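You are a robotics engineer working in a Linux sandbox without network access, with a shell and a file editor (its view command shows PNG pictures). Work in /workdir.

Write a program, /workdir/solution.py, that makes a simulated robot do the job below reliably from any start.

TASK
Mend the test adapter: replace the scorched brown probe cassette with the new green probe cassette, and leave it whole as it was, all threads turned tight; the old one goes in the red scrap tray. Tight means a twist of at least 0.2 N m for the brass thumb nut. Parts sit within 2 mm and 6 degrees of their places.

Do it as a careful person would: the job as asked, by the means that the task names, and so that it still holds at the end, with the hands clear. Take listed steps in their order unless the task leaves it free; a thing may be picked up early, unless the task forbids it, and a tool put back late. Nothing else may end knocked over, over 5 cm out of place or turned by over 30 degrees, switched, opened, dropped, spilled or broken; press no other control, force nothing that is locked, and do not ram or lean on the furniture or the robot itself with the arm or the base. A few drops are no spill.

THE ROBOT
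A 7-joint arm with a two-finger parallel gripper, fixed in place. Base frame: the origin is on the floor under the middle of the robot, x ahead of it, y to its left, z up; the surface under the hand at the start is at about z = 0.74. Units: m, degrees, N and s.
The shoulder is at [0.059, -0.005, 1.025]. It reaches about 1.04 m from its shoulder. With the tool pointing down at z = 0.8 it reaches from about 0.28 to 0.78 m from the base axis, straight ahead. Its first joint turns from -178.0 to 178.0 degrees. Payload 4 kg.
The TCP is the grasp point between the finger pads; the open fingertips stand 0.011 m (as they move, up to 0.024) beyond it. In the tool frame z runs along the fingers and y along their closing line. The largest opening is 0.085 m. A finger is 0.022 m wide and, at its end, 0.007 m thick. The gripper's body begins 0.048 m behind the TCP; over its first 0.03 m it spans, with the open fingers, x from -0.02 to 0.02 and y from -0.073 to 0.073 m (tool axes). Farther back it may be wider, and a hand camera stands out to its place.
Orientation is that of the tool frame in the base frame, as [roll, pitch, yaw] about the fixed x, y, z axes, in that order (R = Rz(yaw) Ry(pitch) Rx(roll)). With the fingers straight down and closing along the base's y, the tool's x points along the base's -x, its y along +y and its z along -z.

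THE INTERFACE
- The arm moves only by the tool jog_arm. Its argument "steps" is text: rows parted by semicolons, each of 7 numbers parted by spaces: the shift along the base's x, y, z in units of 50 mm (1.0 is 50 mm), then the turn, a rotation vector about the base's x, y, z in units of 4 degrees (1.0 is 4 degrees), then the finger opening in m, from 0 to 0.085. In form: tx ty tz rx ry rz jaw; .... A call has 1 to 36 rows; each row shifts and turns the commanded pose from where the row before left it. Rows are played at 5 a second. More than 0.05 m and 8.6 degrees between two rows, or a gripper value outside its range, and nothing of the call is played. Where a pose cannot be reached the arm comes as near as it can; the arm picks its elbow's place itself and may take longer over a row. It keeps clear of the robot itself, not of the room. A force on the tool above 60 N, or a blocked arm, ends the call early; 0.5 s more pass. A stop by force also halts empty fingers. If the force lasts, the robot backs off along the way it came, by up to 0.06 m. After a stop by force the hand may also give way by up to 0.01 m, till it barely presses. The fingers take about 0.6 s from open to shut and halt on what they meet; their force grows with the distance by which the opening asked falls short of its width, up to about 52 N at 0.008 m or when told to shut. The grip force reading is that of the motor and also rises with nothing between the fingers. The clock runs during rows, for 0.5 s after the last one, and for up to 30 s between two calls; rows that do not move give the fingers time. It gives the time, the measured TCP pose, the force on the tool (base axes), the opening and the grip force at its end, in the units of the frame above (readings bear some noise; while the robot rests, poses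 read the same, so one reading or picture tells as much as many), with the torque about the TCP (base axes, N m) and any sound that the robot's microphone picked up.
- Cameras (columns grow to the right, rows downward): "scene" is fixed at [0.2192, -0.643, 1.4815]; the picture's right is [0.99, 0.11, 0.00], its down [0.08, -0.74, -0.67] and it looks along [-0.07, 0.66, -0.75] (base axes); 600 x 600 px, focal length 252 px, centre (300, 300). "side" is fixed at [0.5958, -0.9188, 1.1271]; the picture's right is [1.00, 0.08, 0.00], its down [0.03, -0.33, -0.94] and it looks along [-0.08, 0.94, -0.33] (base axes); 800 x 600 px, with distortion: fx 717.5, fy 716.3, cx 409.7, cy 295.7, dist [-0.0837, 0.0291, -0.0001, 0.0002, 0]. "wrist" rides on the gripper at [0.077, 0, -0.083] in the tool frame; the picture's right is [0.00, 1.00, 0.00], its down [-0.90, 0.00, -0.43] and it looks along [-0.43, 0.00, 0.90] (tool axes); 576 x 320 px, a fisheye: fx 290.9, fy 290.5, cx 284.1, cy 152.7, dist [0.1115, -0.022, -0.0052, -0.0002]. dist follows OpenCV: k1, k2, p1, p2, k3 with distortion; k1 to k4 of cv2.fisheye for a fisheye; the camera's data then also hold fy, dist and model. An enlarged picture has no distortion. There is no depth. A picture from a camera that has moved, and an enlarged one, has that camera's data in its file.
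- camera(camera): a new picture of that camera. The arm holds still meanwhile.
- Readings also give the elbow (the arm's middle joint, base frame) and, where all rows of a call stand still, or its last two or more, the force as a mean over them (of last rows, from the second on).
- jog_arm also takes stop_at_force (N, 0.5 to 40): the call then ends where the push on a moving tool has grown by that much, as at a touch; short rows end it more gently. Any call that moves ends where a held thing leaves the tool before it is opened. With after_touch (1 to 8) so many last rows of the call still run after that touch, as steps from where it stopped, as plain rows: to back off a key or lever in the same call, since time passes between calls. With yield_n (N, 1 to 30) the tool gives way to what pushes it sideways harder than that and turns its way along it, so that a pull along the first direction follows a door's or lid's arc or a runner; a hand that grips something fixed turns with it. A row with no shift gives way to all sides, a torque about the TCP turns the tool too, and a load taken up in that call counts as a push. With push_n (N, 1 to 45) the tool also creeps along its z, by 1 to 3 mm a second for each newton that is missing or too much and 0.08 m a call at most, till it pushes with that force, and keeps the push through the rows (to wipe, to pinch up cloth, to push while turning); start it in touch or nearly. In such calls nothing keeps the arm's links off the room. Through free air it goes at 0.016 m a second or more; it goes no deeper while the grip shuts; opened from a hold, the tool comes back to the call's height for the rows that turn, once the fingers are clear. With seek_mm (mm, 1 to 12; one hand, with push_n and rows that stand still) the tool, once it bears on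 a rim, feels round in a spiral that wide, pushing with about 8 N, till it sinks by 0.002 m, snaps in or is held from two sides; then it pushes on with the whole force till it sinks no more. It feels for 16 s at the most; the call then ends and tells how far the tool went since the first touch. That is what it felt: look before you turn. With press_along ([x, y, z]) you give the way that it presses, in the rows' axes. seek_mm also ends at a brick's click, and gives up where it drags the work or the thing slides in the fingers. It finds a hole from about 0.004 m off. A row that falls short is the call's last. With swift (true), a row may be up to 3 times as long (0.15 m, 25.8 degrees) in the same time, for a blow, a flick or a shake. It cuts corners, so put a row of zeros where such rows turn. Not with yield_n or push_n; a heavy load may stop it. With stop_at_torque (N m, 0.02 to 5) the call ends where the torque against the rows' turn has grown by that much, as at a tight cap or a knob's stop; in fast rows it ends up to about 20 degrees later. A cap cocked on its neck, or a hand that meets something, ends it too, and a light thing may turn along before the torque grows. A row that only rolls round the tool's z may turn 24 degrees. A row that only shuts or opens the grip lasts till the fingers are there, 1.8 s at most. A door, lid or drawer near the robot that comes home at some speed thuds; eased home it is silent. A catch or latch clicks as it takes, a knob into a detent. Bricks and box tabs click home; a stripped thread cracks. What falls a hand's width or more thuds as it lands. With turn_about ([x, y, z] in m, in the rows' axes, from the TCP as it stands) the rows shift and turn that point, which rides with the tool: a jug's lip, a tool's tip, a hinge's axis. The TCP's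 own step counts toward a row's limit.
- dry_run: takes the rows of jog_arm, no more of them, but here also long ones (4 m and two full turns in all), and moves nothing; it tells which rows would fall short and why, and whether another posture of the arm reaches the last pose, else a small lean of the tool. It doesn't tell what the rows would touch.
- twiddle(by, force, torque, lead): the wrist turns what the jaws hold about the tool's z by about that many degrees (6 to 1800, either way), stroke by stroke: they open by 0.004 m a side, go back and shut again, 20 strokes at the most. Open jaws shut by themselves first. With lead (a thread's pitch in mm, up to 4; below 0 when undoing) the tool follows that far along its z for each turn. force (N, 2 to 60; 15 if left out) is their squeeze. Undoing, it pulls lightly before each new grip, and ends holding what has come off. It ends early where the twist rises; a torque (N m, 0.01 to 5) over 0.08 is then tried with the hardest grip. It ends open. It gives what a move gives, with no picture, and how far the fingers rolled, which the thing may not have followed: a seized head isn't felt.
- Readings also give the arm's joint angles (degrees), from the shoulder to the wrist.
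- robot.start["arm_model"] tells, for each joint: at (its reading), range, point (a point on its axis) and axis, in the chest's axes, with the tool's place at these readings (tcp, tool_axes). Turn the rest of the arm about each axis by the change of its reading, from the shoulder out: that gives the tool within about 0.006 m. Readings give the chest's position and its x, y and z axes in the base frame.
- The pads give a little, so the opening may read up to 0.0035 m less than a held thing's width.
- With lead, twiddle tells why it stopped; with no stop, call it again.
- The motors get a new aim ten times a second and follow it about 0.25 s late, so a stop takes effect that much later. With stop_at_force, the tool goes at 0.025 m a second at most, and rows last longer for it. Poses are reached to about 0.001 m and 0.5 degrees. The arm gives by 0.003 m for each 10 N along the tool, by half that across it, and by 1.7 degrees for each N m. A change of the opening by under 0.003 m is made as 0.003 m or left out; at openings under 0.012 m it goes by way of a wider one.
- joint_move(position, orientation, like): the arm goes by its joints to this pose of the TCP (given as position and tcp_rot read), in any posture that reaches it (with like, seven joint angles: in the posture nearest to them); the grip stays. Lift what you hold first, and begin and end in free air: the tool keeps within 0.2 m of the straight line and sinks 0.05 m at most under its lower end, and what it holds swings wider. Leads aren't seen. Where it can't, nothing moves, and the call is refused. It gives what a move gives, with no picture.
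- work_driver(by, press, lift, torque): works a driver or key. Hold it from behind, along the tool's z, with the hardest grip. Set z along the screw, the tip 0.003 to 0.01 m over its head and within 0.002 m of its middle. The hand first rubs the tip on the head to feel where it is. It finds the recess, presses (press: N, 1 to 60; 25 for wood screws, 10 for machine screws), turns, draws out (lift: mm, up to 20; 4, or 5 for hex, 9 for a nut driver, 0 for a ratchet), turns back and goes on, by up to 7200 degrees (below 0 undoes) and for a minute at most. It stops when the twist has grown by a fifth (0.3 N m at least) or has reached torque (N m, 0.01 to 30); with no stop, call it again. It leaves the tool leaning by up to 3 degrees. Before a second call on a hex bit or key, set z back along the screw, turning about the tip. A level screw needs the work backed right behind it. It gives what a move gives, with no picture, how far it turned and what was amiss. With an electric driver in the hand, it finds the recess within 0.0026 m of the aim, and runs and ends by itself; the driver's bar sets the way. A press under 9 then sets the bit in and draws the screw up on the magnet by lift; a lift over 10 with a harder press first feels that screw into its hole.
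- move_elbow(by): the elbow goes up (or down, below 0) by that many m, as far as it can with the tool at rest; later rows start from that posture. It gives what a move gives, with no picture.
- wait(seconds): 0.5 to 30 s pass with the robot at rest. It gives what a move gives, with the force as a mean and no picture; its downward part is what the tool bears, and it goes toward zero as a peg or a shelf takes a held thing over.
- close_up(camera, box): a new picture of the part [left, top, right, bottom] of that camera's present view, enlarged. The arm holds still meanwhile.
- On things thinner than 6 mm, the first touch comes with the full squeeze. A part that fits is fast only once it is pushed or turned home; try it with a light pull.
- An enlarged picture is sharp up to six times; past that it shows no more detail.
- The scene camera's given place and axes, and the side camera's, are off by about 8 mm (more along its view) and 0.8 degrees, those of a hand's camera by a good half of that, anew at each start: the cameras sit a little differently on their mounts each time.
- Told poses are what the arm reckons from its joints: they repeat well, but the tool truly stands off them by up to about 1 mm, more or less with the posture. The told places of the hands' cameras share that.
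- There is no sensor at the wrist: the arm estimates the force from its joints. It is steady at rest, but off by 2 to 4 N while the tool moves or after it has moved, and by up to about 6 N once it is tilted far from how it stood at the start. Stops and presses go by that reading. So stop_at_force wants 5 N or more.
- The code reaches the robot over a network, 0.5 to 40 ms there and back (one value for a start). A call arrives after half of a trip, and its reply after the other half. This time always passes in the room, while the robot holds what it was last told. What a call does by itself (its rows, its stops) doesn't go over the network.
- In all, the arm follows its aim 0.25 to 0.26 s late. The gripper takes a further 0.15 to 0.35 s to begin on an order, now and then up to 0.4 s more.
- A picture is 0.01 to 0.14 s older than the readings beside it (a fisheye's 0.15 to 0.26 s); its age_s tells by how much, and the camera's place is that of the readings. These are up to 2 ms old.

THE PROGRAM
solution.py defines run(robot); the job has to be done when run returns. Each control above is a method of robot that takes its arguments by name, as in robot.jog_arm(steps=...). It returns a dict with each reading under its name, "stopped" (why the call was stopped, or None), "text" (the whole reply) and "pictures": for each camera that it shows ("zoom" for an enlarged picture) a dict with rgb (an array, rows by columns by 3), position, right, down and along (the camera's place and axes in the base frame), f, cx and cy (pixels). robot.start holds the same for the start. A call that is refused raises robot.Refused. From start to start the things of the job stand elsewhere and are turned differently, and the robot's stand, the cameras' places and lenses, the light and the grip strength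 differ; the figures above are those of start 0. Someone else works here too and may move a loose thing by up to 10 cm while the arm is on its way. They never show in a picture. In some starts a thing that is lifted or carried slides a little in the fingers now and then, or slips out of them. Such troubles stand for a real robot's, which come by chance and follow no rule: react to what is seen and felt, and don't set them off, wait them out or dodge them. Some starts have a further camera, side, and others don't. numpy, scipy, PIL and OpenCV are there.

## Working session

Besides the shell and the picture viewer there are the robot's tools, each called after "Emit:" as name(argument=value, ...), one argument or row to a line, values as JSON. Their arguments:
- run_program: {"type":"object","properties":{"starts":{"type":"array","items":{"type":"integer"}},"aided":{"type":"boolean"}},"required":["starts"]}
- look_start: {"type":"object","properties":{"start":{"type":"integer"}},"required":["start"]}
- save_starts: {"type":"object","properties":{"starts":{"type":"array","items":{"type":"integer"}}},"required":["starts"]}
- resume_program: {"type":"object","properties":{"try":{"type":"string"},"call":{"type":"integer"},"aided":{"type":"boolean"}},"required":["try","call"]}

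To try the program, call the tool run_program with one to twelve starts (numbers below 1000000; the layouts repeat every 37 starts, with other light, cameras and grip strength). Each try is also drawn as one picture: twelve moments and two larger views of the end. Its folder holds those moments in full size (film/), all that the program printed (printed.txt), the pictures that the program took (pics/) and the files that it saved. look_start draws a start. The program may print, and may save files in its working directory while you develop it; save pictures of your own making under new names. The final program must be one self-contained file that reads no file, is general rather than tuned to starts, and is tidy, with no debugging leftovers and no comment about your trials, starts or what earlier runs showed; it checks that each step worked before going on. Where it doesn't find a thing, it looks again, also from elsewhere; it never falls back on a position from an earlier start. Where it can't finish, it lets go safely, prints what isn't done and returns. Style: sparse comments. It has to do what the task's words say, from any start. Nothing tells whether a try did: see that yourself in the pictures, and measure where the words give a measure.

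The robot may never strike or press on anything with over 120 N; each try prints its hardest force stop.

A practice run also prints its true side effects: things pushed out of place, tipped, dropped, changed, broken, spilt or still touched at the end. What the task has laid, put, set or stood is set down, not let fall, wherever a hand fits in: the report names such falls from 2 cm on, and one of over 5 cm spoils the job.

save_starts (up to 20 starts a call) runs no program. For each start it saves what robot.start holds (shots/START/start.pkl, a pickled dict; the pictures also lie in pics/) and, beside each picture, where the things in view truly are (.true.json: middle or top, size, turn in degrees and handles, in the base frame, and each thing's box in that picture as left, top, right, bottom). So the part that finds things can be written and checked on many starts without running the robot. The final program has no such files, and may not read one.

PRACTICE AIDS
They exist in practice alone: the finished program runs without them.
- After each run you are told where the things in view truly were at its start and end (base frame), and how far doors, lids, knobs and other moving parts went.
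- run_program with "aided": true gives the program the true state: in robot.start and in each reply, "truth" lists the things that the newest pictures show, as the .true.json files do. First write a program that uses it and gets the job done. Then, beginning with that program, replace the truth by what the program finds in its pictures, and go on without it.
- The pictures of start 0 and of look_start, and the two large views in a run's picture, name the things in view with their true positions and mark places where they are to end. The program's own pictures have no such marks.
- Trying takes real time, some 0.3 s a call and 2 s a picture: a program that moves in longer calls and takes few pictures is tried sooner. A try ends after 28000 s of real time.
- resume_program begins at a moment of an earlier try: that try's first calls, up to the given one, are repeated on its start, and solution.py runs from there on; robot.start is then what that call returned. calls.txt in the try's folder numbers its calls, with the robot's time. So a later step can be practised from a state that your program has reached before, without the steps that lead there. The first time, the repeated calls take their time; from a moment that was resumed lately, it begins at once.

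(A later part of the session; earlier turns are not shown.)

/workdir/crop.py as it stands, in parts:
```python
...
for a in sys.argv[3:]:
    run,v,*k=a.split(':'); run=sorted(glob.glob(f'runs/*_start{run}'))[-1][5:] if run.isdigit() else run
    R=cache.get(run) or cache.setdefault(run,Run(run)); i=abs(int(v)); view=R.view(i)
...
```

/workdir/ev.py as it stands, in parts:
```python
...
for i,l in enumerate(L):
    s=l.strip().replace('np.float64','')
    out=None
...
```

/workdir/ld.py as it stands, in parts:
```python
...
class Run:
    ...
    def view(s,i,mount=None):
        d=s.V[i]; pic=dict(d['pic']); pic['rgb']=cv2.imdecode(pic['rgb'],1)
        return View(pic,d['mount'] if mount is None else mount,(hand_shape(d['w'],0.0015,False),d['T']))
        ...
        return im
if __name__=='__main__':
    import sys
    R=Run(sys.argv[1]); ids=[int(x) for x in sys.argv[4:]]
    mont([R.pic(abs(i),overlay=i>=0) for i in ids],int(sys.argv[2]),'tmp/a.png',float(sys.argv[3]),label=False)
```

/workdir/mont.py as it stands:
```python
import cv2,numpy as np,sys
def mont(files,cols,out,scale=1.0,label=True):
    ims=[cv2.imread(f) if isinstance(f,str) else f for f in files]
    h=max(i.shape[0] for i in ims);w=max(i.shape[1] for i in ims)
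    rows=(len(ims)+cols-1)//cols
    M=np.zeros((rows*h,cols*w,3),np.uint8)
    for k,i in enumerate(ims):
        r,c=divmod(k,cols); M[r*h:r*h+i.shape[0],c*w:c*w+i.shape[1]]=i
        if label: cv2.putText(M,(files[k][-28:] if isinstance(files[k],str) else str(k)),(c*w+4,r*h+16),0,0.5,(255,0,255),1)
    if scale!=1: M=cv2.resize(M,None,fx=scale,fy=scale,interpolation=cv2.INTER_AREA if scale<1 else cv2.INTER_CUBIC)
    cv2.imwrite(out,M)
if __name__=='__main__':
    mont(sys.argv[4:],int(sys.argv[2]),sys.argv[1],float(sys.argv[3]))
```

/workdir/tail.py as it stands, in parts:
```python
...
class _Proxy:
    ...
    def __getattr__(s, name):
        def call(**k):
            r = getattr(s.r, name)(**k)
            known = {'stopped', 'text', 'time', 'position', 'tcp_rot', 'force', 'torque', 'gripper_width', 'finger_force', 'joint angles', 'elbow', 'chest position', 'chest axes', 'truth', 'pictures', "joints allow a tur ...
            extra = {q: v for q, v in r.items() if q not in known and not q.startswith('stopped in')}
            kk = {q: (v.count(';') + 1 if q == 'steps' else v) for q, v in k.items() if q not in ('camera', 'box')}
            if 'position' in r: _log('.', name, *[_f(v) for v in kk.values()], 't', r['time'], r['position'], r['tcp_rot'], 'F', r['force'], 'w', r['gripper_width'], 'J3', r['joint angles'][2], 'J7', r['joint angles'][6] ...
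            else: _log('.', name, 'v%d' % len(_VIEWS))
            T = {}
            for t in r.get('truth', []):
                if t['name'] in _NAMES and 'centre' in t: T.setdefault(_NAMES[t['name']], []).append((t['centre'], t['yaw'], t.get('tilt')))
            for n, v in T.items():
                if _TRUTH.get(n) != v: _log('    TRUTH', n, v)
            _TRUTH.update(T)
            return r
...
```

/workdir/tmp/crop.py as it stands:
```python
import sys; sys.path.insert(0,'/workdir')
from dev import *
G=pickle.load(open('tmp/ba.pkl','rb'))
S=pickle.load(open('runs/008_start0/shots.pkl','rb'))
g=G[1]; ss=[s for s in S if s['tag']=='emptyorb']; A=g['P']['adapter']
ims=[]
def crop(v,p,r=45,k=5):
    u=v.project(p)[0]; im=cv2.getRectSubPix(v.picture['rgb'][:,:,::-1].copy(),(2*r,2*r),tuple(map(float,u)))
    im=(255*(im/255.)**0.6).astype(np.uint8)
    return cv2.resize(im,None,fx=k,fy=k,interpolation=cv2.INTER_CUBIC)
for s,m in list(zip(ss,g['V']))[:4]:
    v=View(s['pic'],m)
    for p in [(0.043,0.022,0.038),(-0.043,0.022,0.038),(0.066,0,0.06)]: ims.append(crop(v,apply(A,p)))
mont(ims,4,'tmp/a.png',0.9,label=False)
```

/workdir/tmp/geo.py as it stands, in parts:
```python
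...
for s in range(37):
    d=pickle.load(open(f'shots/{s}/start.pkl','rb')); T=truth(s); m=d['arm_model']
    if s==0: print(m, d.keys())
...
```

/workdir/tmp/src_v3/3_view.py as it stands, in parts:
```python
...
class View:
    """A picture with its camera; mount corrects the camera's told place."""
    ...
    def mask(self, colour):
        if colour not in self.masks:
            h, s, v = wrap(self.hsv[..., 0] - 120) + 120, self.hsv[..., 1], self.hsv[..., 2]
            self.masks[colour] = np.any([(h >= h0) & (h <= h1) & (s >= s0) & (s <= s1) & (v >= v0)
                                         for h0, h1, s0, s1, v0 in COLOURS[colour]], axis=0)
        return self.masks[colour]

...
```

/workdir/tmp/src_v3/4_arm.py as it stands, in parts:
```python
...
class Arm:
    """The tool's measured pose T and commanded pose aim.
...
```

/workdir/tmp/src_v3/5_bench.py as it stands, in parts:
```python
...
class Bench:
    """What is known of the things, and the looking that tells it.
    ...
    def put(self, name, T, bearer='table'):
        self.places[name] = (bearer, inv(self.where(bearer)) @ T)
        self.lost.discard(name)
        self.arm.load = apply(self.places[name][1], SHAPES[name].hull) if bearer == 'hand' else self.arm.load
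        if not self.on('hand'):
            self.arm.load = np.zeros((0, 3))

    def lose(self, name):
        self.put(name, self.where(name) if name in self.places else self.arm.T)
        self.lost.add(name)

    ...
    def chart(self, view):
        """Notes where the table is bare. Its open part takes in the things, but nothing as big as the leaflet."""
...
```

View /workdir/runs/019_start30/film.png

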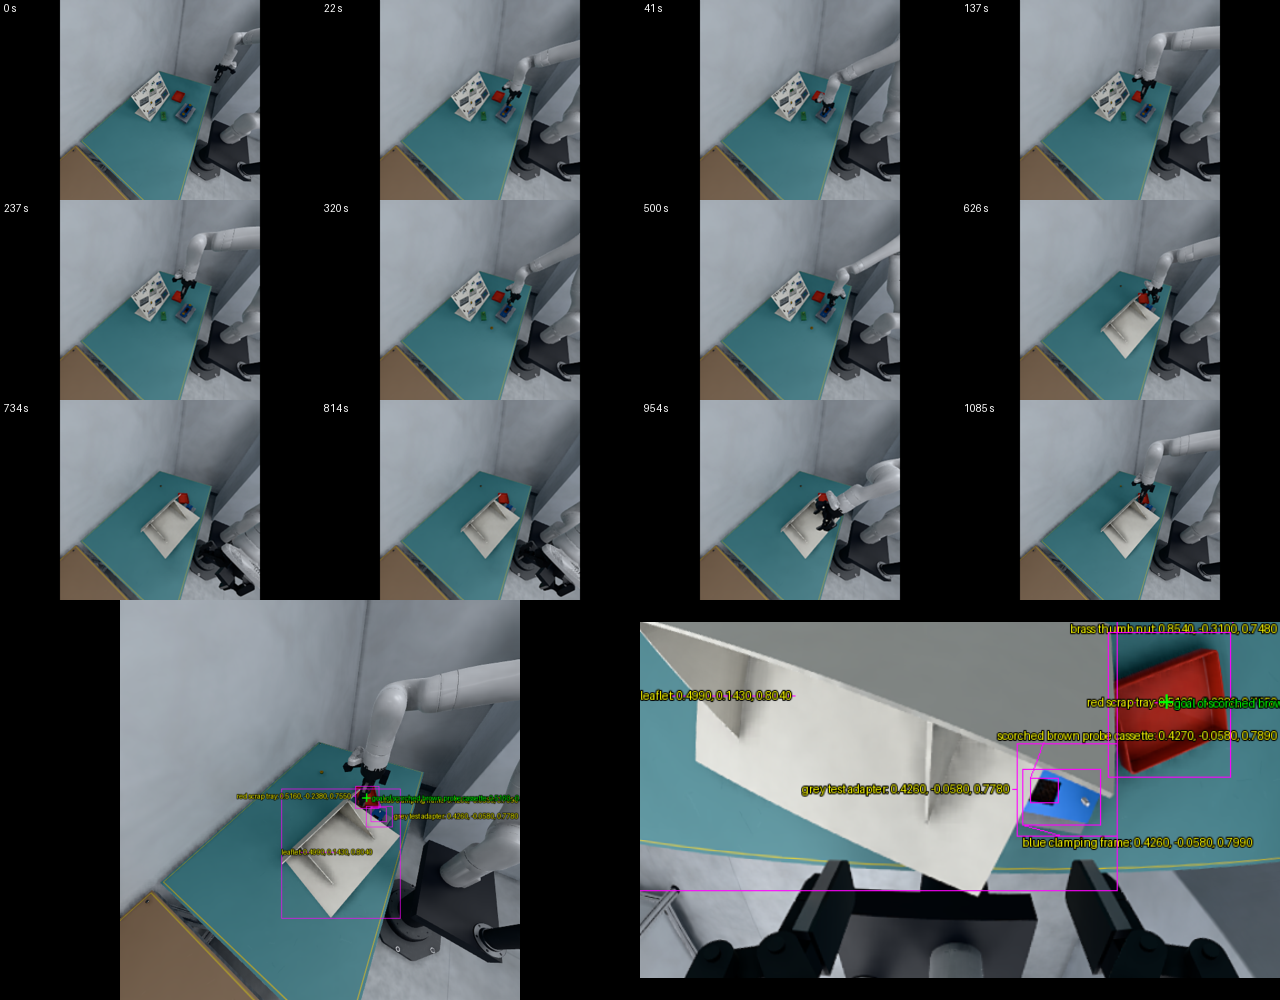

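```bash
cd /workdir && sed -n 180,222p runs/019_start30/log.txt | sed -e 's/np.float64//g' -e 's/^ *//' | cut -c1-170; python3 - <<'E'
import json,glob
for s in range(37):
    for f in glob.glob(f'shots/{s}/pics/*.true.json'):
        t=json.load(open(f)); L=t if isinstance(t,list) else t.get('things',t)
        l=[x for x in L if 'leaflet' in x.get('name','')]
        if l: print(s,{k:v for k,v in l[0].items() if k!='box'}); break
E
```

```text
. jog_arm 5 t 574.5 [0.6402, -0.3131, 0.864] [179.9, 0.1, 84.8] F [-0.5, -0.5, 0.1] w 0.0851 J3 -31.5 J7 100.8  
TRUTH nut [([0.481, 0.15, 0.748], -9.0, 0), ([0.854, -0.31, 0.748], 115.0, 0)]
! take_off Trouble('let fall on purpose')
> free_hand
. wait 0.5 t 575.5 [0.6403, -0.3131, 0.8642] [179.9, 0.1, 84.8] F [-0.5, -0.5, 0.1] w 0.0851 J3 -31.5 J7 100.8  
. jog_arm 3 t 576.6 [0.6402, -0.3131, 0.8641] [179.9, 0.1, 84.8] F [-0.4, -0.5, 0.1] w 0.0851 J3 -31.5 J7 100.8  
> search nut2
< choose . = [<0.6408 -0.3135 0.9600 y-78.3 t0.0>] (0.0s)
. jog_arm 23 t 581.8 [0.6404, -0.3133, 0.9604] [179.9, 0.1, -78.6] F [-0.7, 1.0, 1.1] w 0.0851 J3 -2.6 J7 -50.8  
. camera v17
< choose . = [<0.6408 -0.3135 0.9600 y21.7 t0.0>] (0.0s)
. jog_arm 15 t 585.4 [0.6404, -0.3135, 0.9608] [180.0, 0.0, 21.6] F [-0.7, 0.1, 0.7] w 0.0851 J3 -19.4 J7 44.4  
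. jog_arm 3 t 586.5 [0.6404, -0.3135, 0.9597] [180.0, 0.0, 21.5] F [-0.7, -0.1, 0.9] w 0.0851 J3 -19.4 J7 44.4  
. camera v18
< sightings nut2 [v17 v18] [0.6408, -0.3135, 0.76] 0.25 = [<0.8448 -0.3135 0.7600 y0.0 t0.0> <0.8178 -0.3255 0.8000 y0.0 t0.0> <0.7218 -0.1485 0.7400 y0.0 t0.0> <0.7098 -
> recognise nut2 <0.8448 -0.3135 0.7600 y0.0 t0.0>
< choose . = [<0.8130 -0.3008 0.8621 y-78.4 t-20.0>] (0.0s)
. jog_arm 15 t 590.5 [0.7093, -0.2604, 0.8623] [-163.2, -11.2, -78.9] F [0.0, -0.4, 0.2] w 0.0851 J3 0.4 J7 -54.8  
. jog_arm 6 t 592.3 [0.8121, -0.3009, 0.8624] [-163.2, -11.2, -78.8] F [-0.4, -1.7, 0.0] w 0.0851 J3 1.6 J7 -54.7  
. jog_arm 3 t 593.4 [0.8133, -0.3011, 0.8621] [-163.2, -11.2, -78.8] F [0.0, -1.8, 0.2] w 0.0851 J3 1.7 J7 -54.8  
. close_up v19
< choose . = [<0.8130 -0.3008 0.8621 y34.5 t-20.0>] (0.1s)
. jog_arm 16 t 597.2 [0.8134, -0.3003, 0.8622] [163.5, -11.6, 34.2] F [-0.5, -1.7, -0.3] w 0.0851 J3 -11.1 J7 51.4  
. close_up v20
< sightings nut2 [v19 v20] [0.8448, -0.3135, 0.768] 0.0725 = [<0.8568 -0.3105 0.7400 y0.0 t0.0>] (0.2s)
fit [v19 v20] brass n 32 score 0.84 <0.8546 -0.3100 0.7399 y0.0 t0.2> d [-0.1, 0.0, -0.4] (5.2s)
< recognise = True (19.9s)
> take_off frame
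> take frame
> approach frame
< choose . . = [<0.4275 -0.0574 0.8162 y80.1 t-0.0> 0.076 [<0.0000 0.0000 0.0050 y180.0 t-0.0> 0.054 0.003 0.003]] (1.0s)
. jog_arm 12 t 607.7 [0.5595, -0.2001, 0.862] [163.6, -11.6, 34.1] F [0.6, -1.7, -1.2] w 0.0765 J3 -9.8 J7 42.4  
TRUTH new [([0.547, 0.114, 0.755], 141.0, 0)]
TRUTH tray [([0.516, -0.238, 0.755], -63.0, 0)]
. jog_arm 9 t 610.0 [0.4276, -0.0584, 0.8594] [179.7, -0.1, 79.7] F [0.6, 0.1, 1.2] w 0.0765 J3 -29.4 J7 69.4  
TRUTH new [([0.546, 0.115, 0.755], 141.0, 0)]
TRUTH frame [([0.426, -0.058, 0.799], -100.0, 0)]
. jog_arm 3 t 611.1 [0.4279, -0.0567, 0.8591] [179.7, -0.1, 80.2] F [0.7, -0.7, 1.3] w 0.0765 J3 -29.5 J7 69.6  
. jog_arm 3 t 612.3 [0.4279, -0.0567, 0.8591] [179.7, -0.1, 80.1] F [0.7, -0.8, 1.4] w 0.0765 J3 -29.5 J7 69.6  
. jog_arm 3 t 613.4 [0.4279, -0.0577, 0.859] [179.7, -0.1, 80.1] F [0.7, -0.2, 2.0] w 0.0765 J3 -29.5 J7 69.7  
. close_up v21
fit [v21] grey n 5 score 0.35 <0.4270 -0.0581 0.7400 y80.1 t0.0> d [-0.5, -0.7, 0.0] (0.5s)
! approach Trouble('the test adapter is not where it should be')
15 {'name': 'leaflet', 'centre': [0.811, -0.281, 0.873], 'size': [0.42, 0.193, 0.265], 'yaw': -69.0, 'tilt': 0, 'foot_top_z': [0.74, 1.005]}
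31 {'name': 'leaflet', 'centre': [0.842, -0.187, 0.873], 'size': [0.42, 0.193, 0.265], 'yaw': -81.0, 'tilt': 0, 'foot_top_z': [0.74, 1.005]}
```

```bash
cd /workdir && cat dev.py | head -30; cat > t_map.py <<'E'
import sys
from ld import *
class FakeRobot: pass
def bench_for(run,upto):
    s=int(run.split('start')[1])%37
    start=pickle.load(open(f'shots/{s}/start.pkl','rb'))
    r=FakeRobot(); r.start=start
    arm=Arm(r); b=Bench(arm)
    for n in ('adapter','new','tray'): b.lose(n)
    for p in start['pictures'].values(): b.chart(View(p))
    R=Run(run)
    for i,d in enumerate(R.V[:upto]):
        if d['pic'].get('model')=='fisheye':
            for n,T in d['things'].items(): b.put(n,T)
            b.chart(R.view(i))
    return b,R
if __name__=='__main__':
    ims=[]
    for a in sys.argv[1:]:
        run,upto=a.split(':'); run=sorted(glob.glob(f'runs/*_start{run}'))[-1][5:]
        b,R=bench_for(run,int(upto))
        im=np.zeros((*b.bare.shape,3),np.uint8)
        im[b.open]=(90,90,90); im[b.top]=(60,60,200); im[b.ever_bare]=(150,150,0)
        if hasattr(b,'blocked'): im[b.blocked]=(255,255,255)
        im=im[::-1,::-1][:140]
        im=cv2.resize(im,None,fx=2.7,fy=2.7,interpolation=cv2.INTER_NEAREST); cv2.putText(im,a,(4,22),0,0.7,(255,0,255),2); ims.append(im)
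    mont(ims,2,'tmp/a.png',1,label=False)
E
python3 t_map.py 30:12 30:19 15:12 33:40 29:12 7:12
```

```text
import glob,pickle,cv2,numpy as np
src=''.join(open(f).read() for f in sorted(glob.glob('/workdir/src/*.py')))
exec(compile(src,'core','exec'))
from mont import mont
np.set_printoptions(precision=4,suppress=True,linewidth=200)
def draw(view,things,extra=(),scale=1):
    im=view.picture['rgb'][:,:,::-1].copy()
    if scale!=1: im=cv2.resize(im,None,fx=scale,fy=scale,interpolation=cv2.INTER_CUBIC)
    for i,(sh,T) in enumerate(things):
        e=Edges(view,sh,T,[t for j,t in enumerate(things) if j!=i]+list(extra),2)
        if not e.count: continue
        o,w=e.match(2)
        for p,oo,ww in zip(e.uv,o,w):
            cv2.circle(im,tuple(np.round(((p+0.5)*scale-0.5)*16).astype(int)),16,(0,160,0) if abs(oo)<1.3 and ww>0.2 else (0,0,255),-1,cv2.LINE_AA,4)
    return im
NAMES={'grey test adapter':'adapter','green probe cassette':'new','blue clamping frame':'frame','scorched brown probe cassette':'old','red scrap tray':'tray'}
def tposes(truth):
    out={}
    for n,v in truth.items():
        v=[t for t in v if 'centre' in t]
        for k,t in enumerate(v):
            name=NAMES.get(n,'nut%d'%(k+1) if 'nut' in n else None)
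            if name: out[name]=flat(at(t['centre'],t['foot_top_z'][0]),t['yaw'])
    if 'adapter' in out: out['adapter']=out['adapter']@pose((0,0.001,0))
    return out
```

View /workdir/tmp/a.png

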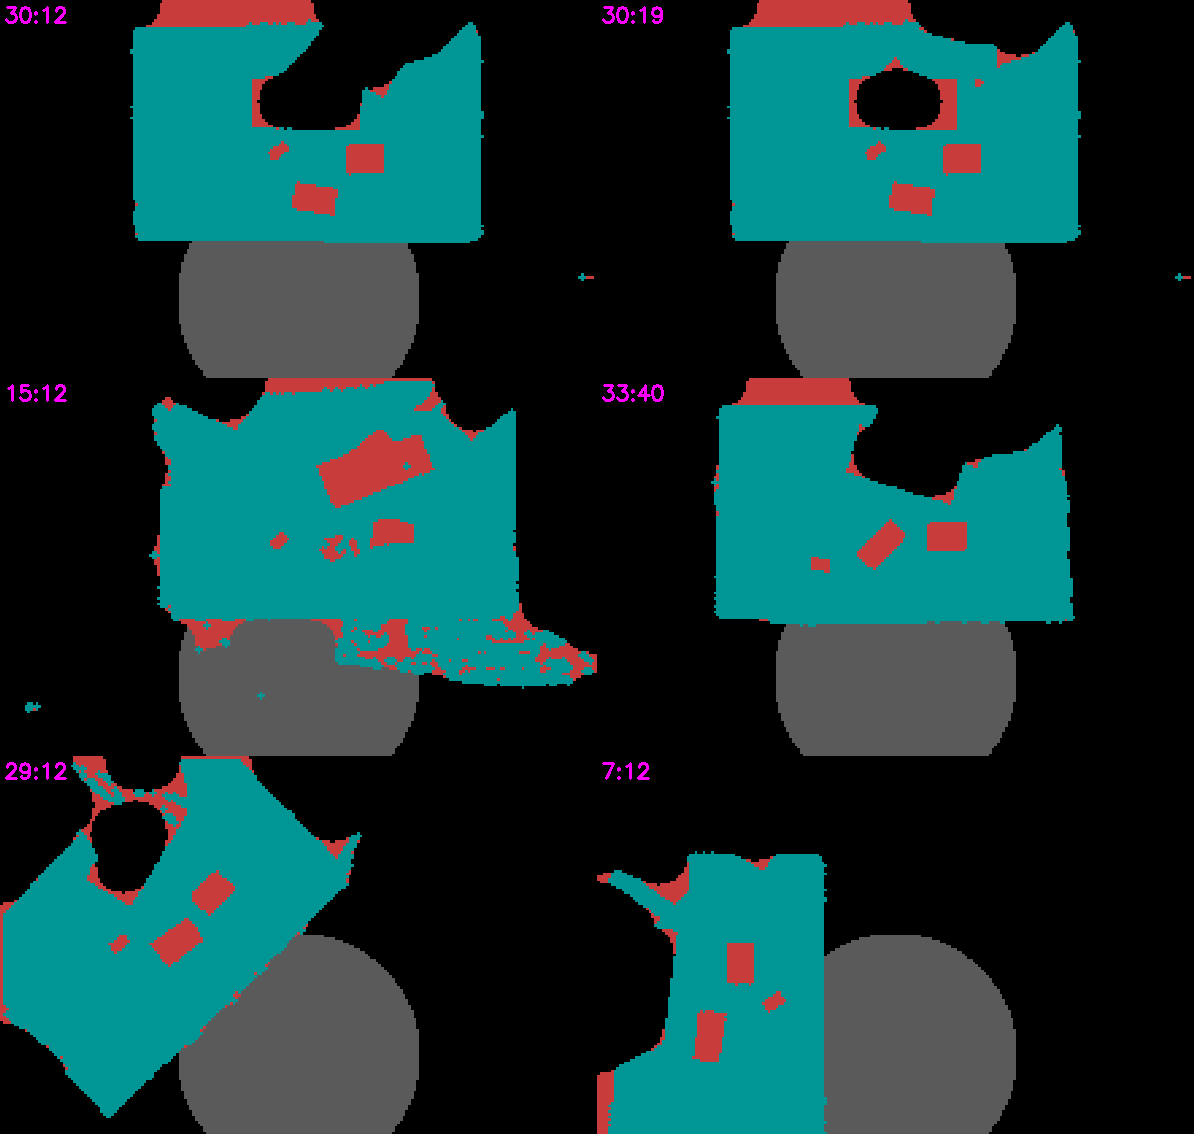

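```bash
cd /workdir && python3 - <<'E'
from ld import *
start=pickle.load(open('shots/15/start.pkl','rb'))
vs=[View(p) for p in start['pictures'].values()]+[Run('019_start15').view(i) for i in (0,1,2)]
ims=[]
for v in vs:
    im=v.picture['rgb'][:,:,::-1].copy(); m=v.mask('table'); im[m&((np.indices(m.shape).sum(0)//4)%2==0)]=(255,0,255); ims.append(cv2.resize(im,(420,300)))
mont(ims,3,'tmp/a.png',1,label=False)
E
grep -h -B0 "< lower" runs/01[789]*/log.txt | awk '{printf "%.0f\n", $4*1000}' | sort -n | uniq -c | tr '\n' ';'
```

```text
      2 -3;      6 -2;     85 -1;    109 -0;    300 0;      4 1;      2 2;      4 3;      3 4;      4 6;      1 10;      1 18;
```

View /workdir/tmp/a.png

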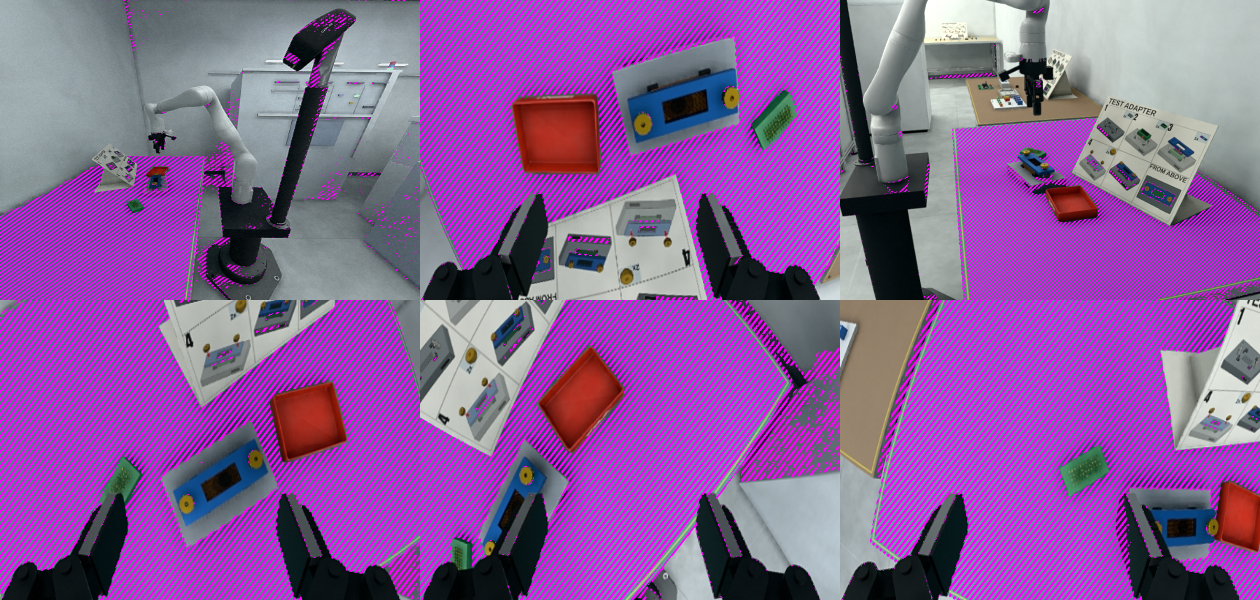

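```bash
cd /workdir && python3 ev.py 29 500 | cut -c1-175; echo; python3 ev.py 34 560 | cut -c1-175
```

```text
504 > put_on nut1
562 > release nut1 <0.4241 0.4884 0.8100 y126.3 t0.0> adapter
569 > tighten nut1
627 > put_on nut2
654 ! choose NoWay('no way to reach it')
659 > park nut2
679 > release nut2 <0.2574 0.4569 0.7525 y-22.4 t90.0> table
687 > put_on nut2
716 ! choose NoWay('no way to reach it')
721 > park nut2
738 ! park Trouble('stopped in row 6: the held thing left the tool; the commanded po
767 rec nut2 True [v74 v75] brass score 0.88 <0.2338 0.4607 0.7436 y-9.5 t46.5> TRUTH [([0.426, 0.488, 0.812], -1.0, 0), ([0.24, 0.463, 0.75], -111.0, 45)]
768 > put_on nut2
796 DROP nut2 
823 rec nut2 True [v81 v82] brass score 0.72 <0.5574 0.5475 0.7519 y-17.5 t89.2> TRUTH [([0.426, 0.488, 0.812], -1.0, 0), ([0.556, 0.539, 0.753], -20.0, 90)]
824 > put_on nut2
843 ! lift Trouble('stopped in row 12: the held thing left the tool; the commanded p
870 rec nut2 True [v87 v88] brass score 0.79 <0.5290 0.5738 0.7571 y0.1 t-0.1> TRUTH [([0.426, 0.488, 0.812], -1.0, 0), ([0.529, 0.572, 0.748], 159.0, 180)]
871 > put_on nut2
900 ! choose NoWay('no way to reach it')
905 > park nut2
923 > release nut2 <0.2826 0.5531 0.7525 y-22.7 t90.0> table
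931 > put_on nut2
960 ! choose NoWay('no way to reach it')
965 > park nut2
985 > release nut2 <0.2974 0.5469 0.7525 y157.3 t90.0> table

564 > put_on frame
610 > release frame <0.4555 0.4996 0.7940 y140.1 t0.0> adapter
618 > put_on nut1
647 DROP nut1 
673 rec nut1 True [v73 v74] brass score 0.87 <0.3131 0.7592 0.7574 y0.1 t-0.5> TRUTH [([0.312, 0.76, 0.748], 37.0, 180), ([0.419, 0.296, 0.748], 82.0, 0)]
674 > put_on nut1
702 ! choose NoWay('no way to reach it')
708 > park nut1
727 > release nut1 <0.2424 0.5725 0.7525 y-18.4 t90.0> table
735 > put_on nut1
763 ! choose NoWay('no way to reach it')
768 > park nut1
788 > release nut1 <0.2675 0.5573 0.7525 y160.3 t90.0> table
796 > put_on nut1
804 ! approach Trouble('the thumb nut is not where it should be')  | [v85] brass score 0.44 <0.2667 0.5571 0.7525 y-21.2 t-89.4> d [-0.0, -0.2, 0.0]
831 rec nut1 True [v88 v89] brass score 0.77 <0.2669 0.5580 0.7562 y124.3 t-71.8> TRUTH [([0.257, 0.56, 0.753], -109.0, 90), ([0.419, 0.296, 0.748], 82.0, 0)]
832 > put_on nut1
860 ! choose NoWay('no way to reach it')
865 > park nut1
887 > release nut1 <0.1521 0.5614 0.7525 y169.9 t90.0> table
895 > put_on nut1
903 ! approach Trouble('the thumb nut is not where it should be')  | [v95] brass score 0.46 <0.1532 0.5615 0.7519 y-10.8 t-89.1> d [-0.3, 0.3, 0.1]
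930 rec nut1 True [v98 v99] brass score 0.88 <0.4196 0.2962 0.7403 y-0.1 t0.3> TRUTH [([0.161, 0.56, 0.752], 80.0, 90), ([0.419, 0.296, 0.748], 82.0, 0)]
```

```bash
cd /workdir && sed -n 627,740p runs/019_start29/log.txt | sed -e 's/np.float64//g' -e 's/^ *//' | grep -v "^\. \(jog\|close\|camera\|wait\)" | cut -c1-150 | head -60
```

```text
> put_on nut2
> take nut2
> approach nut2
< choose . . = [<0.2494 0.3727 0.7668 y60.4 t-45.0> 0.047 [<0.0000 0.0000 0.0110 y120.0 t-0.0> 0.025 0.008 0.009]] (1.3s)
fit [v63] brass n 5 score 0.83 <0.2449 0.3619 0.7560 y-179.7 t0.0> d [1.2, -0.9, -0.0] (0.2s)
> shut_on nut2
fit [v64] brass n 5 score 0.79 <0.2433 0.3615 0.7560 y-179.8 t-0.0> d [-1.6, -0.4, 0.0] (0.9s)
TRUTH nut [([0.426, 0.488, 0.812], -1.0, 0), ([0.245, 0.362, 0.748], 2.0, 180)]
> lift nut2 <0.2433 0.3615 0.7560 y-179.8 t-0.0>
TRUTH nut [([0.426, 0.488, 0.812], -1.0, 0), ([0.245, 0.362, 0.776], 2.0, 180)]
TRUTH nut [([0.426, 0.488, 0.812], -1.0, 0), ([0.245, 0.362, 0.802], 2.0, 180)]
TRUTH nut [([0.426, 0.488, 0.812], -1.0, 0), ([0.245, 0.362, 0.844], 2.0, 180)]
fit [v65] brass n 105 score 0.67 <0.2456 0.3635 0.8525 y60.3 t-6.9> d [1.4, 2.6, 0.9] (7.2s)
< feel v65 = 0.003106 (7.3s)
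< lift = True (9.9s)
> seat nut2
! choose NoWay('no way to reach it')
! seat NoWay('no way to reach it')
! put_on NoWay('no way to reach it')
> free_hand
> park nut2
< choose . . = [<0.2660 0.4535 0.7669 y157.6 t-38.1> <0.2574 0.4569 0.7525 y-22.4 t90.0>] (1.1s)
TRUTH nut [([0.426, 0.488, 0.812], -1.0, 0), ([0.25, 0.461, 0.849], 72.0, 97)]
TRUTH nut [([0.426, 0.488, 0.812], -1.0, 0), ([0.249, 0.46, 0.847], 72.0, 97)]
fit [v66] brass n 105 score 0.69 <0.2555 0.4571 0.8501 y-175.5 t-89.8> d [-2.2, 0.5, 0.4] (2.5s)
< feel v66 = 0.002259 (2.5s)
TRUTH nut [([0.426, 0.488, 0.812], -1.0, 0), ([0.249, 0.461, 0.79], 72.0, 97)]
TRUTH nut [([0.426, 0.488, 0.812], -1.0, 0), ([0.249, 0.461, 0.765], 72.0, 97)]
> lower <0.2660 0.4535 0.7669 y157.6 t-38.1>
TRUTH nut [([0.426, 0.488, 0.812], -1.0, 0), ([0.249, 0.461, 0.753], 72.0, 97)]
TRUTH nut [([0.426, 0.488, 0.812], -1.0, 0), ([0.25, 0.461, 0.753], 72.0, 96)]
< lower = -0.000295 (0.9s)
> release nut2 <0.2574 0.4569 0.7525 y-22.4 t90.0> table
TRUTH nut [([0.426, 0.488, 0.812], -1.0, 0), ([0.249, 0.456, 0.753], 68.0, 90)]
fit [v67] brass n 5 score 0.89 <0.2546 0.4522 0.7524 y-24.8 t89.4> d [-2.8, -4.8, -0.1] (0.2s)
> put_on nut2
> take nut2
> approach nut2
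< choose . . = [<0.2328 0.4614 0.7684 y157.1 t-30.0> 0.047 [<0.0000 0.0000 0.0110 y180.0 t-0.0> 0.025 0.008 0.009]] (0.4s)
fit [v68] brass n 5 score 0.90 <0.2553 0.4525 0.7527 y-45.2 t89.9> d [0.7, 0.3, 0.3] (0.1s)
> shut_on nut2
fit [v69] brass n 5 score 0.88 <0.2553 0.4523 0.7530 y-28.2 t89.5> d [-0.0, -0.2, 0.3] (0.1s)
TRUTH nut [([0.426, 0.488, 0.812], -1.0, 0), ([0.249, 0.456, 0.752], 68.0, 90)]
> lift nut2 <0.2553 0.4523 0.7530 y-28.2 t89.5>
TRUTH nut [([0.426, 0.488, 0.812], -1.0, 0), ([0.249, 0.455, 0.781], 68.0, 90)]
TRUTH nut [([0.426, 0.488, 0.812], -1.0, 0), ([0.249, 0.455, 0.806], 68.0, 90)]
TRUTH nut [([0.426, 0.488, 0.812], -1.0, 0), ([0.249, 0.455, 0.847], 68.0, 90)]
fit [v70] brass n 105 score 0.84 <0.2561 0.4516 0.8464 y-42.0 t89.5> d [1.2, -0.6, -0.8] (3.0s)
< feel v70 = 0.001578 (3.0s)
< lift = True (5.6s)
> seat nut2
! choose NoWay('no way to reach it')
! seat NoWay('no way to reach it')
! put_on NoWay('no way to reach it')
> free_hand
> park nut2
< choose . . = [<0.2179 0.4497 0.7650 y39.7 t-59.1> <0.2300 0.4600 0.7400 y-140.3 t0.0>] (1.4s)
TRUTH nut [([0.426, 0.488, 0.812], -1.0, 0), ([0.229, 0.46, 0.843], -104.0, 1)]
TRUTH nut [([0.426, 0.488, 0.812], -1.0, 0), ([0.231, 0.459, 0.843], -104.0, 2)]
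TRUTH nut [([0.426, 0.488, 0.812], -1.0, 0), ([0.23, 0.46, 0.843], -104.0, 2)]
```

```bash
cd /workdir && sed -n 895,931p runs/019_start34/log.txt | sed -e 's/np.float64//g' -e 's/^ *//' | grep "sightings\|fit\|> rec" | cut -c1-250; python3 ev.py 35 250 | cut -c1-160 | grep -v "> release\|> park"; python3 ev.py 7 640 | cut -c1-160| grep -v "> park"; python3 ev.py 10 700 | cut -c1-160 | grep "should\|rec"
```

```text
fit [v94] brass n 5 score 0.80 <0.1535 0.5612 0.7518 y-10.4 t-89.0> d [1.3, -0.2, -0.7] (0.2s)
fit [v95] brass n 5 score 0.46 <0.1532 0.5615 0.7519 y-10.8 t-89.1> d [-0.3, 0.3, 0.1] (0.2s)
< sightings nut1 [v96 v97] [0.1535, 0.5612, 0.76] 0.25 = [<0.3935 0.3362 0.7800 y0.0 t0.0> <0.1625 0.5582 0.7400 y0.0 t0.0> <0.3725 0.3662 0.8100 y0.0 t0.0> <-0.0865 0.7562 0.7800 y0.0 t0.0> <-0.0535 0.7382 0.8100 y0.0 t0.0> <-0.0235 0.8012 0.7900 y0
> recognise nut1 <0.3935 0.3362 0.7800 y0.0 t0.0>
< sightings nut1 [v98 v99] [0.3935, 0.3362, 0.788] 0.0725 = [<0.4205 0.2972 0.7500 y0.0 t0.0>] (0.1s)
fit [v98 v99] brass n 32 score 0.88 <0.4196 0.2962 0.7403 y-0.1 t0.3> d [0.1, 0.2, -0.4] (5.6s)
315 > put_on new
353 DROP new <
380 rec new True [v37 v38] green score 0.93 <0.5330 0.3893 0.7398 y92.9 t0.3> TRUTH [([0.534, 0.389, 0.755], 93.0, 0)]
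381 > put_on new
453 > put_on frame
482 DROP frame
508 rec frame True [v51 v52] blue score 0.93 <0.5187 0.2559 0.7465 y47.0 t13.2> TRUTH [([0.519, 0.256, 0.751], -133.0, 14)]
509 > put_on frame
512 ! choose NoWay('no way to reach it')
528 ! shut_on Trouble('the fingers missed the clamping frame')
558 rec frame True [v57 v58] blue score 0.91 <0.5193 0.2553 0.7468 y46.1 t13.9> TRUTH [([0.519, 0.255, 0.751], -134.0, 14)]
559 > put_on frame
562 ! choose NoWay('no way to reach it')
591 ! choose NoWay('no way to reach it')
626 > put_on frame
684 > put_on nut1
712 ! choose NoWay('no way to reach it')
752 > put_on nut1
775 ! lift Trouble('stopped in row 9: the held thing left the tool; the commanded po
801 rec nut1 True [v80 v81] brass score 0.80 <0.5555 0.0620 0.7574 y-0.0 t-1.6> TRUTH [([0.556, 0.061, 0.748], -7.0, 180), ([0.501, 0.152, 0.748], 145.0, 0)]
802 > put_on nut1
830 ! choose NoWay('no way to reach it')
867 > put_on nut1
896 ! choose NoWay('no way to reach it')
929 > put_on nut1
937 ! approach Trouble('the thumb nut is not where it should be')  | [v92] brass score 0.45 <0.6067 -0.0363 0.7526 y-90.5 t-89.9> d [0.0, -0.8, 0.2]
961 rec nut1 True [v95 v96] brass score 0.77 <0.6070 -0.0357 0.7523 y-2.3 t-89.7> TRUTH [([0.608, -0.029, 0.753], -4.0, 90), ([0.501, 0.152, 0.748], 145.0, 0)]
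962 > put_on nut1
996 DROP nut1 
1023 rec nut1 True [v102 v103] brass score 0.85 <0.5792 0.3126 0.7404 y-0.0 t0.3> TRUTH [([0.58, 0.312, 0.748], 68.0, 0), ([0.501, 0.152, 0.748], 145.0, 0)]
652 DROP frame
683 rec frame True [v81 v82] blue score 0.92 <0.1677 0.4958 0.7506 y139.8 t7.5> TRUTH [([0.169, 0.496, 0.756], -40.0, 7)]
684 > put_on frame
736 > release frame <0.1339 0.6876 0.7940 y171.4 t0.0> adapter
744 > put_on nut1
775 DROP nut1 
802 rec nut1 True [v94 v95] brass score 0.61 <0.3586 0.7991 0.7552 y-66.4 t-66.8> TRUTH [([0.363, 0.808, 0.752], -122.0, 90), ([0.129, 0.516, 0.748], 111.0, 0)]
803 > put_on nut1
824 ! shut_on Trouble('the fingers missed the thumb nut')
852 rec nut1 True [v100 v101] brass score 0.70 <0.3560 0.8167 0.7535 y41.5 t-89.7> TRUTH [([0.362, 0.811, 0.753], -140.0, 90), ([0.129, 0.516, 0.748], 111.0, 0)
853 > put_on nut1
860 ! approach Trouble('the thumb nut is not where it should be')  | [v102] brass score 0.16 <0.3558 0.8166 0.7536 y131.8 t-89.6> d [-0.1, -0.0, 0.0]
886 rec nut1 True [v105 v106] brass score 0.77 <0.3564 0.8166 0.7526 y40.7 t89.7> TRUTH [([0.362, 0.811, 0.753], -140.0, 90), ([0.129, 0.516, 0.748], 111.0, 0)]
887 > put_on nut1
902 ! shut_on Trouble('the thumb nut is not between the fingers')  | [v108] brass score 0.69 <0.3586 0.8141 0.7532 y-43.4 t89.8> d [2.7, -2.6, 0.3]
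934 rec nut1 True [v111 v112] brass score 0.72 <0.3560 0.8165 0.7533 y41.7 t-89.7> TRUTH [([0.362, 0.811, 0.753], -140.0, 90), ([0.129, 0.516, 0.748], 111.0, 0)
935 > put_on nut1
962 ! choose NoWay('no way to reach it')
987 > release nut1 <0.2224 0.5325 0.7525 y-17.8 t90.0> table
995 > put_on nut1
1002 ! approach Trouble('the thumb nut is not where it should be')  | [v118] brass score 0.47 <0.2215 0.5297 0.7524 y162.5 t-89.2> d [0.3, -0.2, -0.1]
1027 rec nut1 True [v121 v122] brass score 0.75 <0.2220 0.5295 0.7527 y73.6 t-89.9> TRUTH [([0.231, 0.527, 0.753], -107.0, 90), ([0.129, 0.516, 0.748], 111.0, 0
808 rec nut1 True [v84 v85] brass score 0.86 <0.5173 0.3197 0.7417 y0.0 t0.7> TRUTH [([0.431, 0.289, 0.748], 56.0, 0), ([0.518, 0.318, 0.748], 153.0, 0)]
980 rec nut2 True [v101 v102] brass score 0.79 <0.5070 0.3199 0.7576 y0.1 t-0.8> TRUTH [([0.507, 0.319, 0.748], 73.0, 180), ([0.511, 0.448, 0.812], 169.0, 0)]
1047 ! approach Trouble('the thumb nut is not where it should be')  | [v108] brass score 0.35 <0.4204 0.2667 0.7529 y-49.0 t-89.9> d [0.4, -0.6, 0.1]
1072 rec nut2 True [v111 v112] brass score 0.73 <0.4217 0.2672 0.7575 y65.8 t-67.2> TRUTH [([0.416, 0.272, 0.752], 37.0, 90), ([0.511, 0.448, 0.812], 169.0, 0)]
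1200 ! release Trouble('the thumb nut is not where it should be')  | [v124] brass score 0.46 <0.3787 0.4406 0.8106 y3.6 t0.0> d [-0.1, -0.0, 0.6]
1226 rec nut2 True [v127 v128] brass score 0.86 <0.3781 0.4416 0.8109 y0.2 t0.6> TRUTH [([0.379, 0.44, 0.818], -72.0, 0), ([0.511, 0.448, 0.812], 168.0, 0)]
```

```bash
cd /workdir && python3 crop.py 0.028 4 34:85 34:-85 34:95 35:92 7:118 10:108 10:124 7:102 7:94 7:95 10:111 10:112
```

```text
(no output)
```

View /workdir/tmp/a.png

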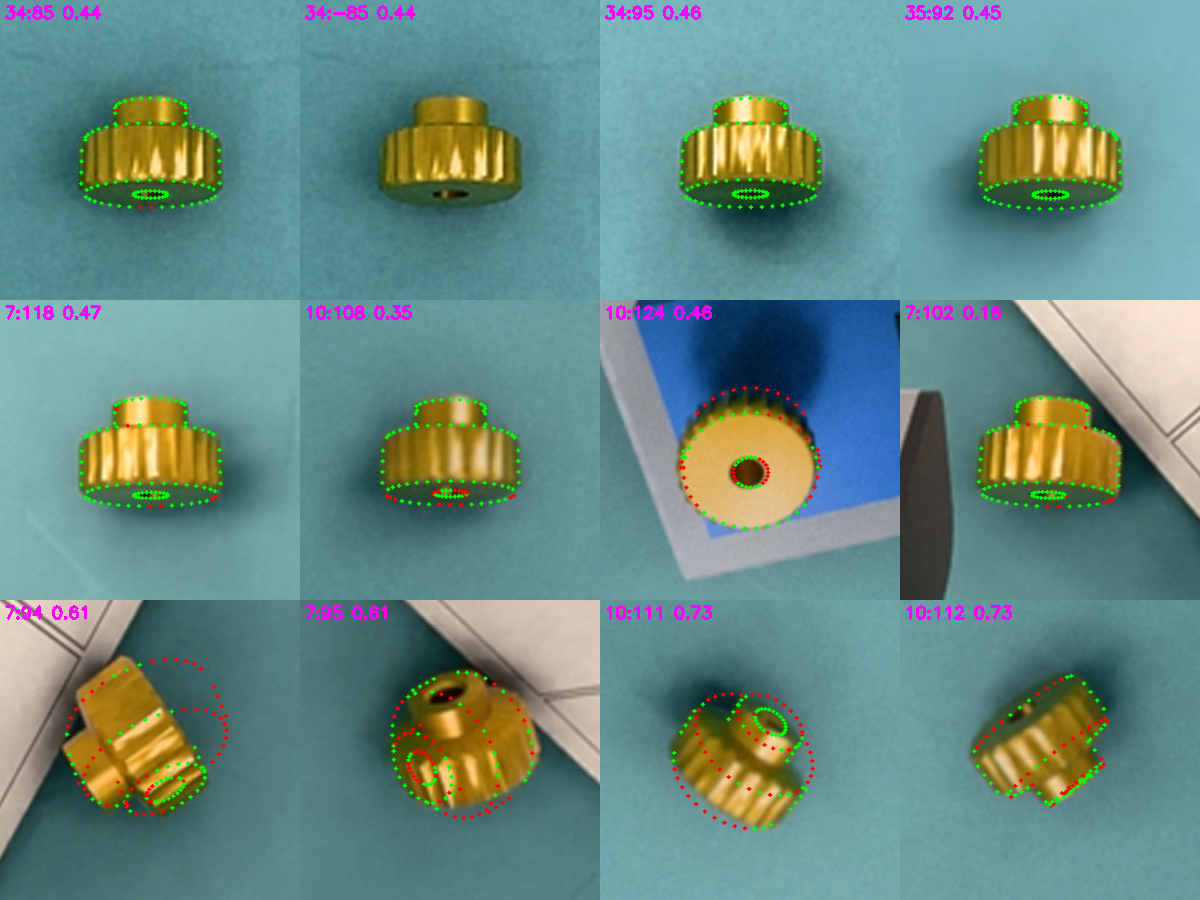

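```bash
cd /workdir && python3 ev.py 3 | cut -c1-150 | grep -v "> release\|> park\|rec nut1 False" | tail -32; n=$(grep -n "does not get there" runs/019_start3/log.txt | head -1 | cut -d: -f1); sed -n $((n-10)),$((n+14))p runs/019_start3/log.txt | sed -e 's/np.float64//g' -e 's/^ *//' | cut -c1-170
```

```text
474 rec new True [v46 v47] green score 0.98 <0.6998 -0.0677 0.7708 y150.7 t-0.3> TRUTH [([0.699, -0.068, 0.755], -29.0, 180)]
475 > put_on new
502 ! choose NoWay('no way to reach it')
534 > put_on new
564 ! choose NoWay('no way to reach it')
597 > put_on new
627 ! choose NoWay('no way to reach it')
645 ! park Trouble('stopped in row 6: the held thing left the tool; the commanded po
673 rec new True [v64 v65] green score 0.98 <0.4009 -0.2801 0.7396 y140.2 t0.7> TRUTH [([0.4, -0.28, 0.755], 140.0, 0)]
674 > put_on new
708 ! seat Trouble('stopped in row 13: the held thing left the tool; the commanded p
730 rec new True [v71 v72] green score 0.96 <0.5711 -0.1162 0.7648 y88.7 t29.4> TRUTH [([0.566, -0.123, 0.778], 89.0, 29)]
731 > put_on new
791 > put_on frame
822 DROP frame
851 rec frame True [v84 v85] blue score 0.97 <0.5098 0.0613 0.7484 y47.7 t17.9> TRUTH [([0.509, 0.06, 0.753], -132.0, 18)]
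852 > put_on frame
855 ! choose NoWay('no way to reach it')
882 ! choose NoWay('no way to reach it')
913 > put_on frame
971 > put_on nut1
999 DROP nut1 
1154 ! search Trouble('the thumb nut is not to be seen')
1196 ! choose NoWay('no way to reach it')
1297 ! search Trouble('the thumb nut is not to be seen')
1405 ! choose NoWay('no way to reach it')
1435 ! search Trouble('the thumb nut is not to be seen')
1503 ! recognise Trouble('the arm does not get there')
1540 ! choose NoWay('no way to reach it')
1555 ! recognise Trouble('the arm does not get there')
1590 ! choose NoWay('no way to reach it')
1607 ! recognise Trouble('the arm does not get there')
. close_up v189
< sightings nut1 [v188 v189] [0.9276, 0.1944, 0.758] 0.0725 = [<0.9216 0.2094 0.7600 y0.0 t0.0> <0.9876 0.1404 0.7600 y0.0 t0.0> <0.9906 0.2064 0.7500 y0.0 t0.0> <0.9606 
< recognise = False (4.0s)
> recognise nut1 <1.1016 0.1704 0.7500 y0.0 t0.0>
< choose . = [<0.9855 0.1514 0.8756 y-54.4 t-45.0>] (0.0s)
. jog_arm 17 t 1783.3 [0.9844, 0.154, 0.8829] [-139.8, -24.2, -54.5] F [-10.8, -0.8, 5.9] w 0.0864 J3 20.6 J7 -47.0  
. jog_arm 3 t 1784.4 [0.9847, 0.1542, 0.8831] [-140.1, -24.1, -54.4] F [-18.1, 0.8, 11.2] w 0.0864 J3 20.9 J7 -47.5  
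. jog_arm 3 t 1785.5 [0.9846, 0.1539, 0.8828] [-140.0, -23.9, -54.3] F [-25.3, 1.3, 15.8] w 0.0864 J3 20.5 J7 -47.1  
. jog_arm 3 t 1786.6 [0.9856, 0.1549, 0.8834] [-140.6, -23.9, -54.3] F [-32.2, 3.1, 23.6] w 0.0864 J3 21.5 J7 -49.0  
. jog_arm 6 t 1788.3 [0.9846, 0.1539, 0.8828] [-139.8, -24.3, -54.7] F [-11.1, 0.1, 5.4] w 0.0864 J3 20.6 J7 -47.4  
! recognise Trouble('the arm does not get there')
! search Trouble('the arm does not get there')
> free_hand
. wait 0.5 t 1789.3 [0.9846, 0.1539, 0.8828] [-139.8, -24.3, -54.7] F [-11.0, 0.1, 5.4] w 0.0864 J3 20.6 J7 -47.4  
. jog_arm 3 t 1790.4 [0.9846, 0.1539, 0.8828] [-139.8, -24.3, -54.7] F [-11.1, 0.2, 5.4] w 0.0864 J3 20.6 J7 -47.4  
> search nut1
< choose . = [<0.5502 0.0579 0.9600 y-43.2 t0.0>] (0.0s)
. jog_arm 20 t 1791.5 [0.9378, 0.1439, 0.8909] [-140.3, -24.1, -54.5] F [-2.0, -0.2, -1.7] w 0.0851 J3 18.3 J7 -37.7 stopped in row 2: the held thing left the tool 
. joint_move [0.4797 0.02012 1.05] [180 0 2.76] [2.76 15 0 90 0 75] t 1794.7 [0.4799, 0.0206, 1.0509] [180.0, -0.3, 2.9] F [-0.3, 1.5, 1.1] w 0.0851 J3 0.8 J7 0.5  
. jog_arm 8 t 1796.8 [0.55, 0.058, 0.9586] [179.8, 0.2, -43.2] F [-0.3, 0.1, 1.4] w 0.0851 J3 9.3 J7 -45.7  
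. jog_arm 3 t 1797.9 [0.5499, 0.0577, 0.9599] [179.8, 0.2, -43.2] F [-1.0, -0.5, 0.7] w 0.0851 J3 9.3 J7 -45.6  
. camera v190
< choose . = [<0.5502 0.0579 0.9600 y56.8 t0.0>] (0.0s)
. jog_arm 15 t 1801.5 [0.5498, 0.0578, 0.9603] [179.9, 0.3, 56.6] F [0.1, 0.2, 0.4] w 0.0851 J3 -14.4 J7 43.2  
. camera v191
```

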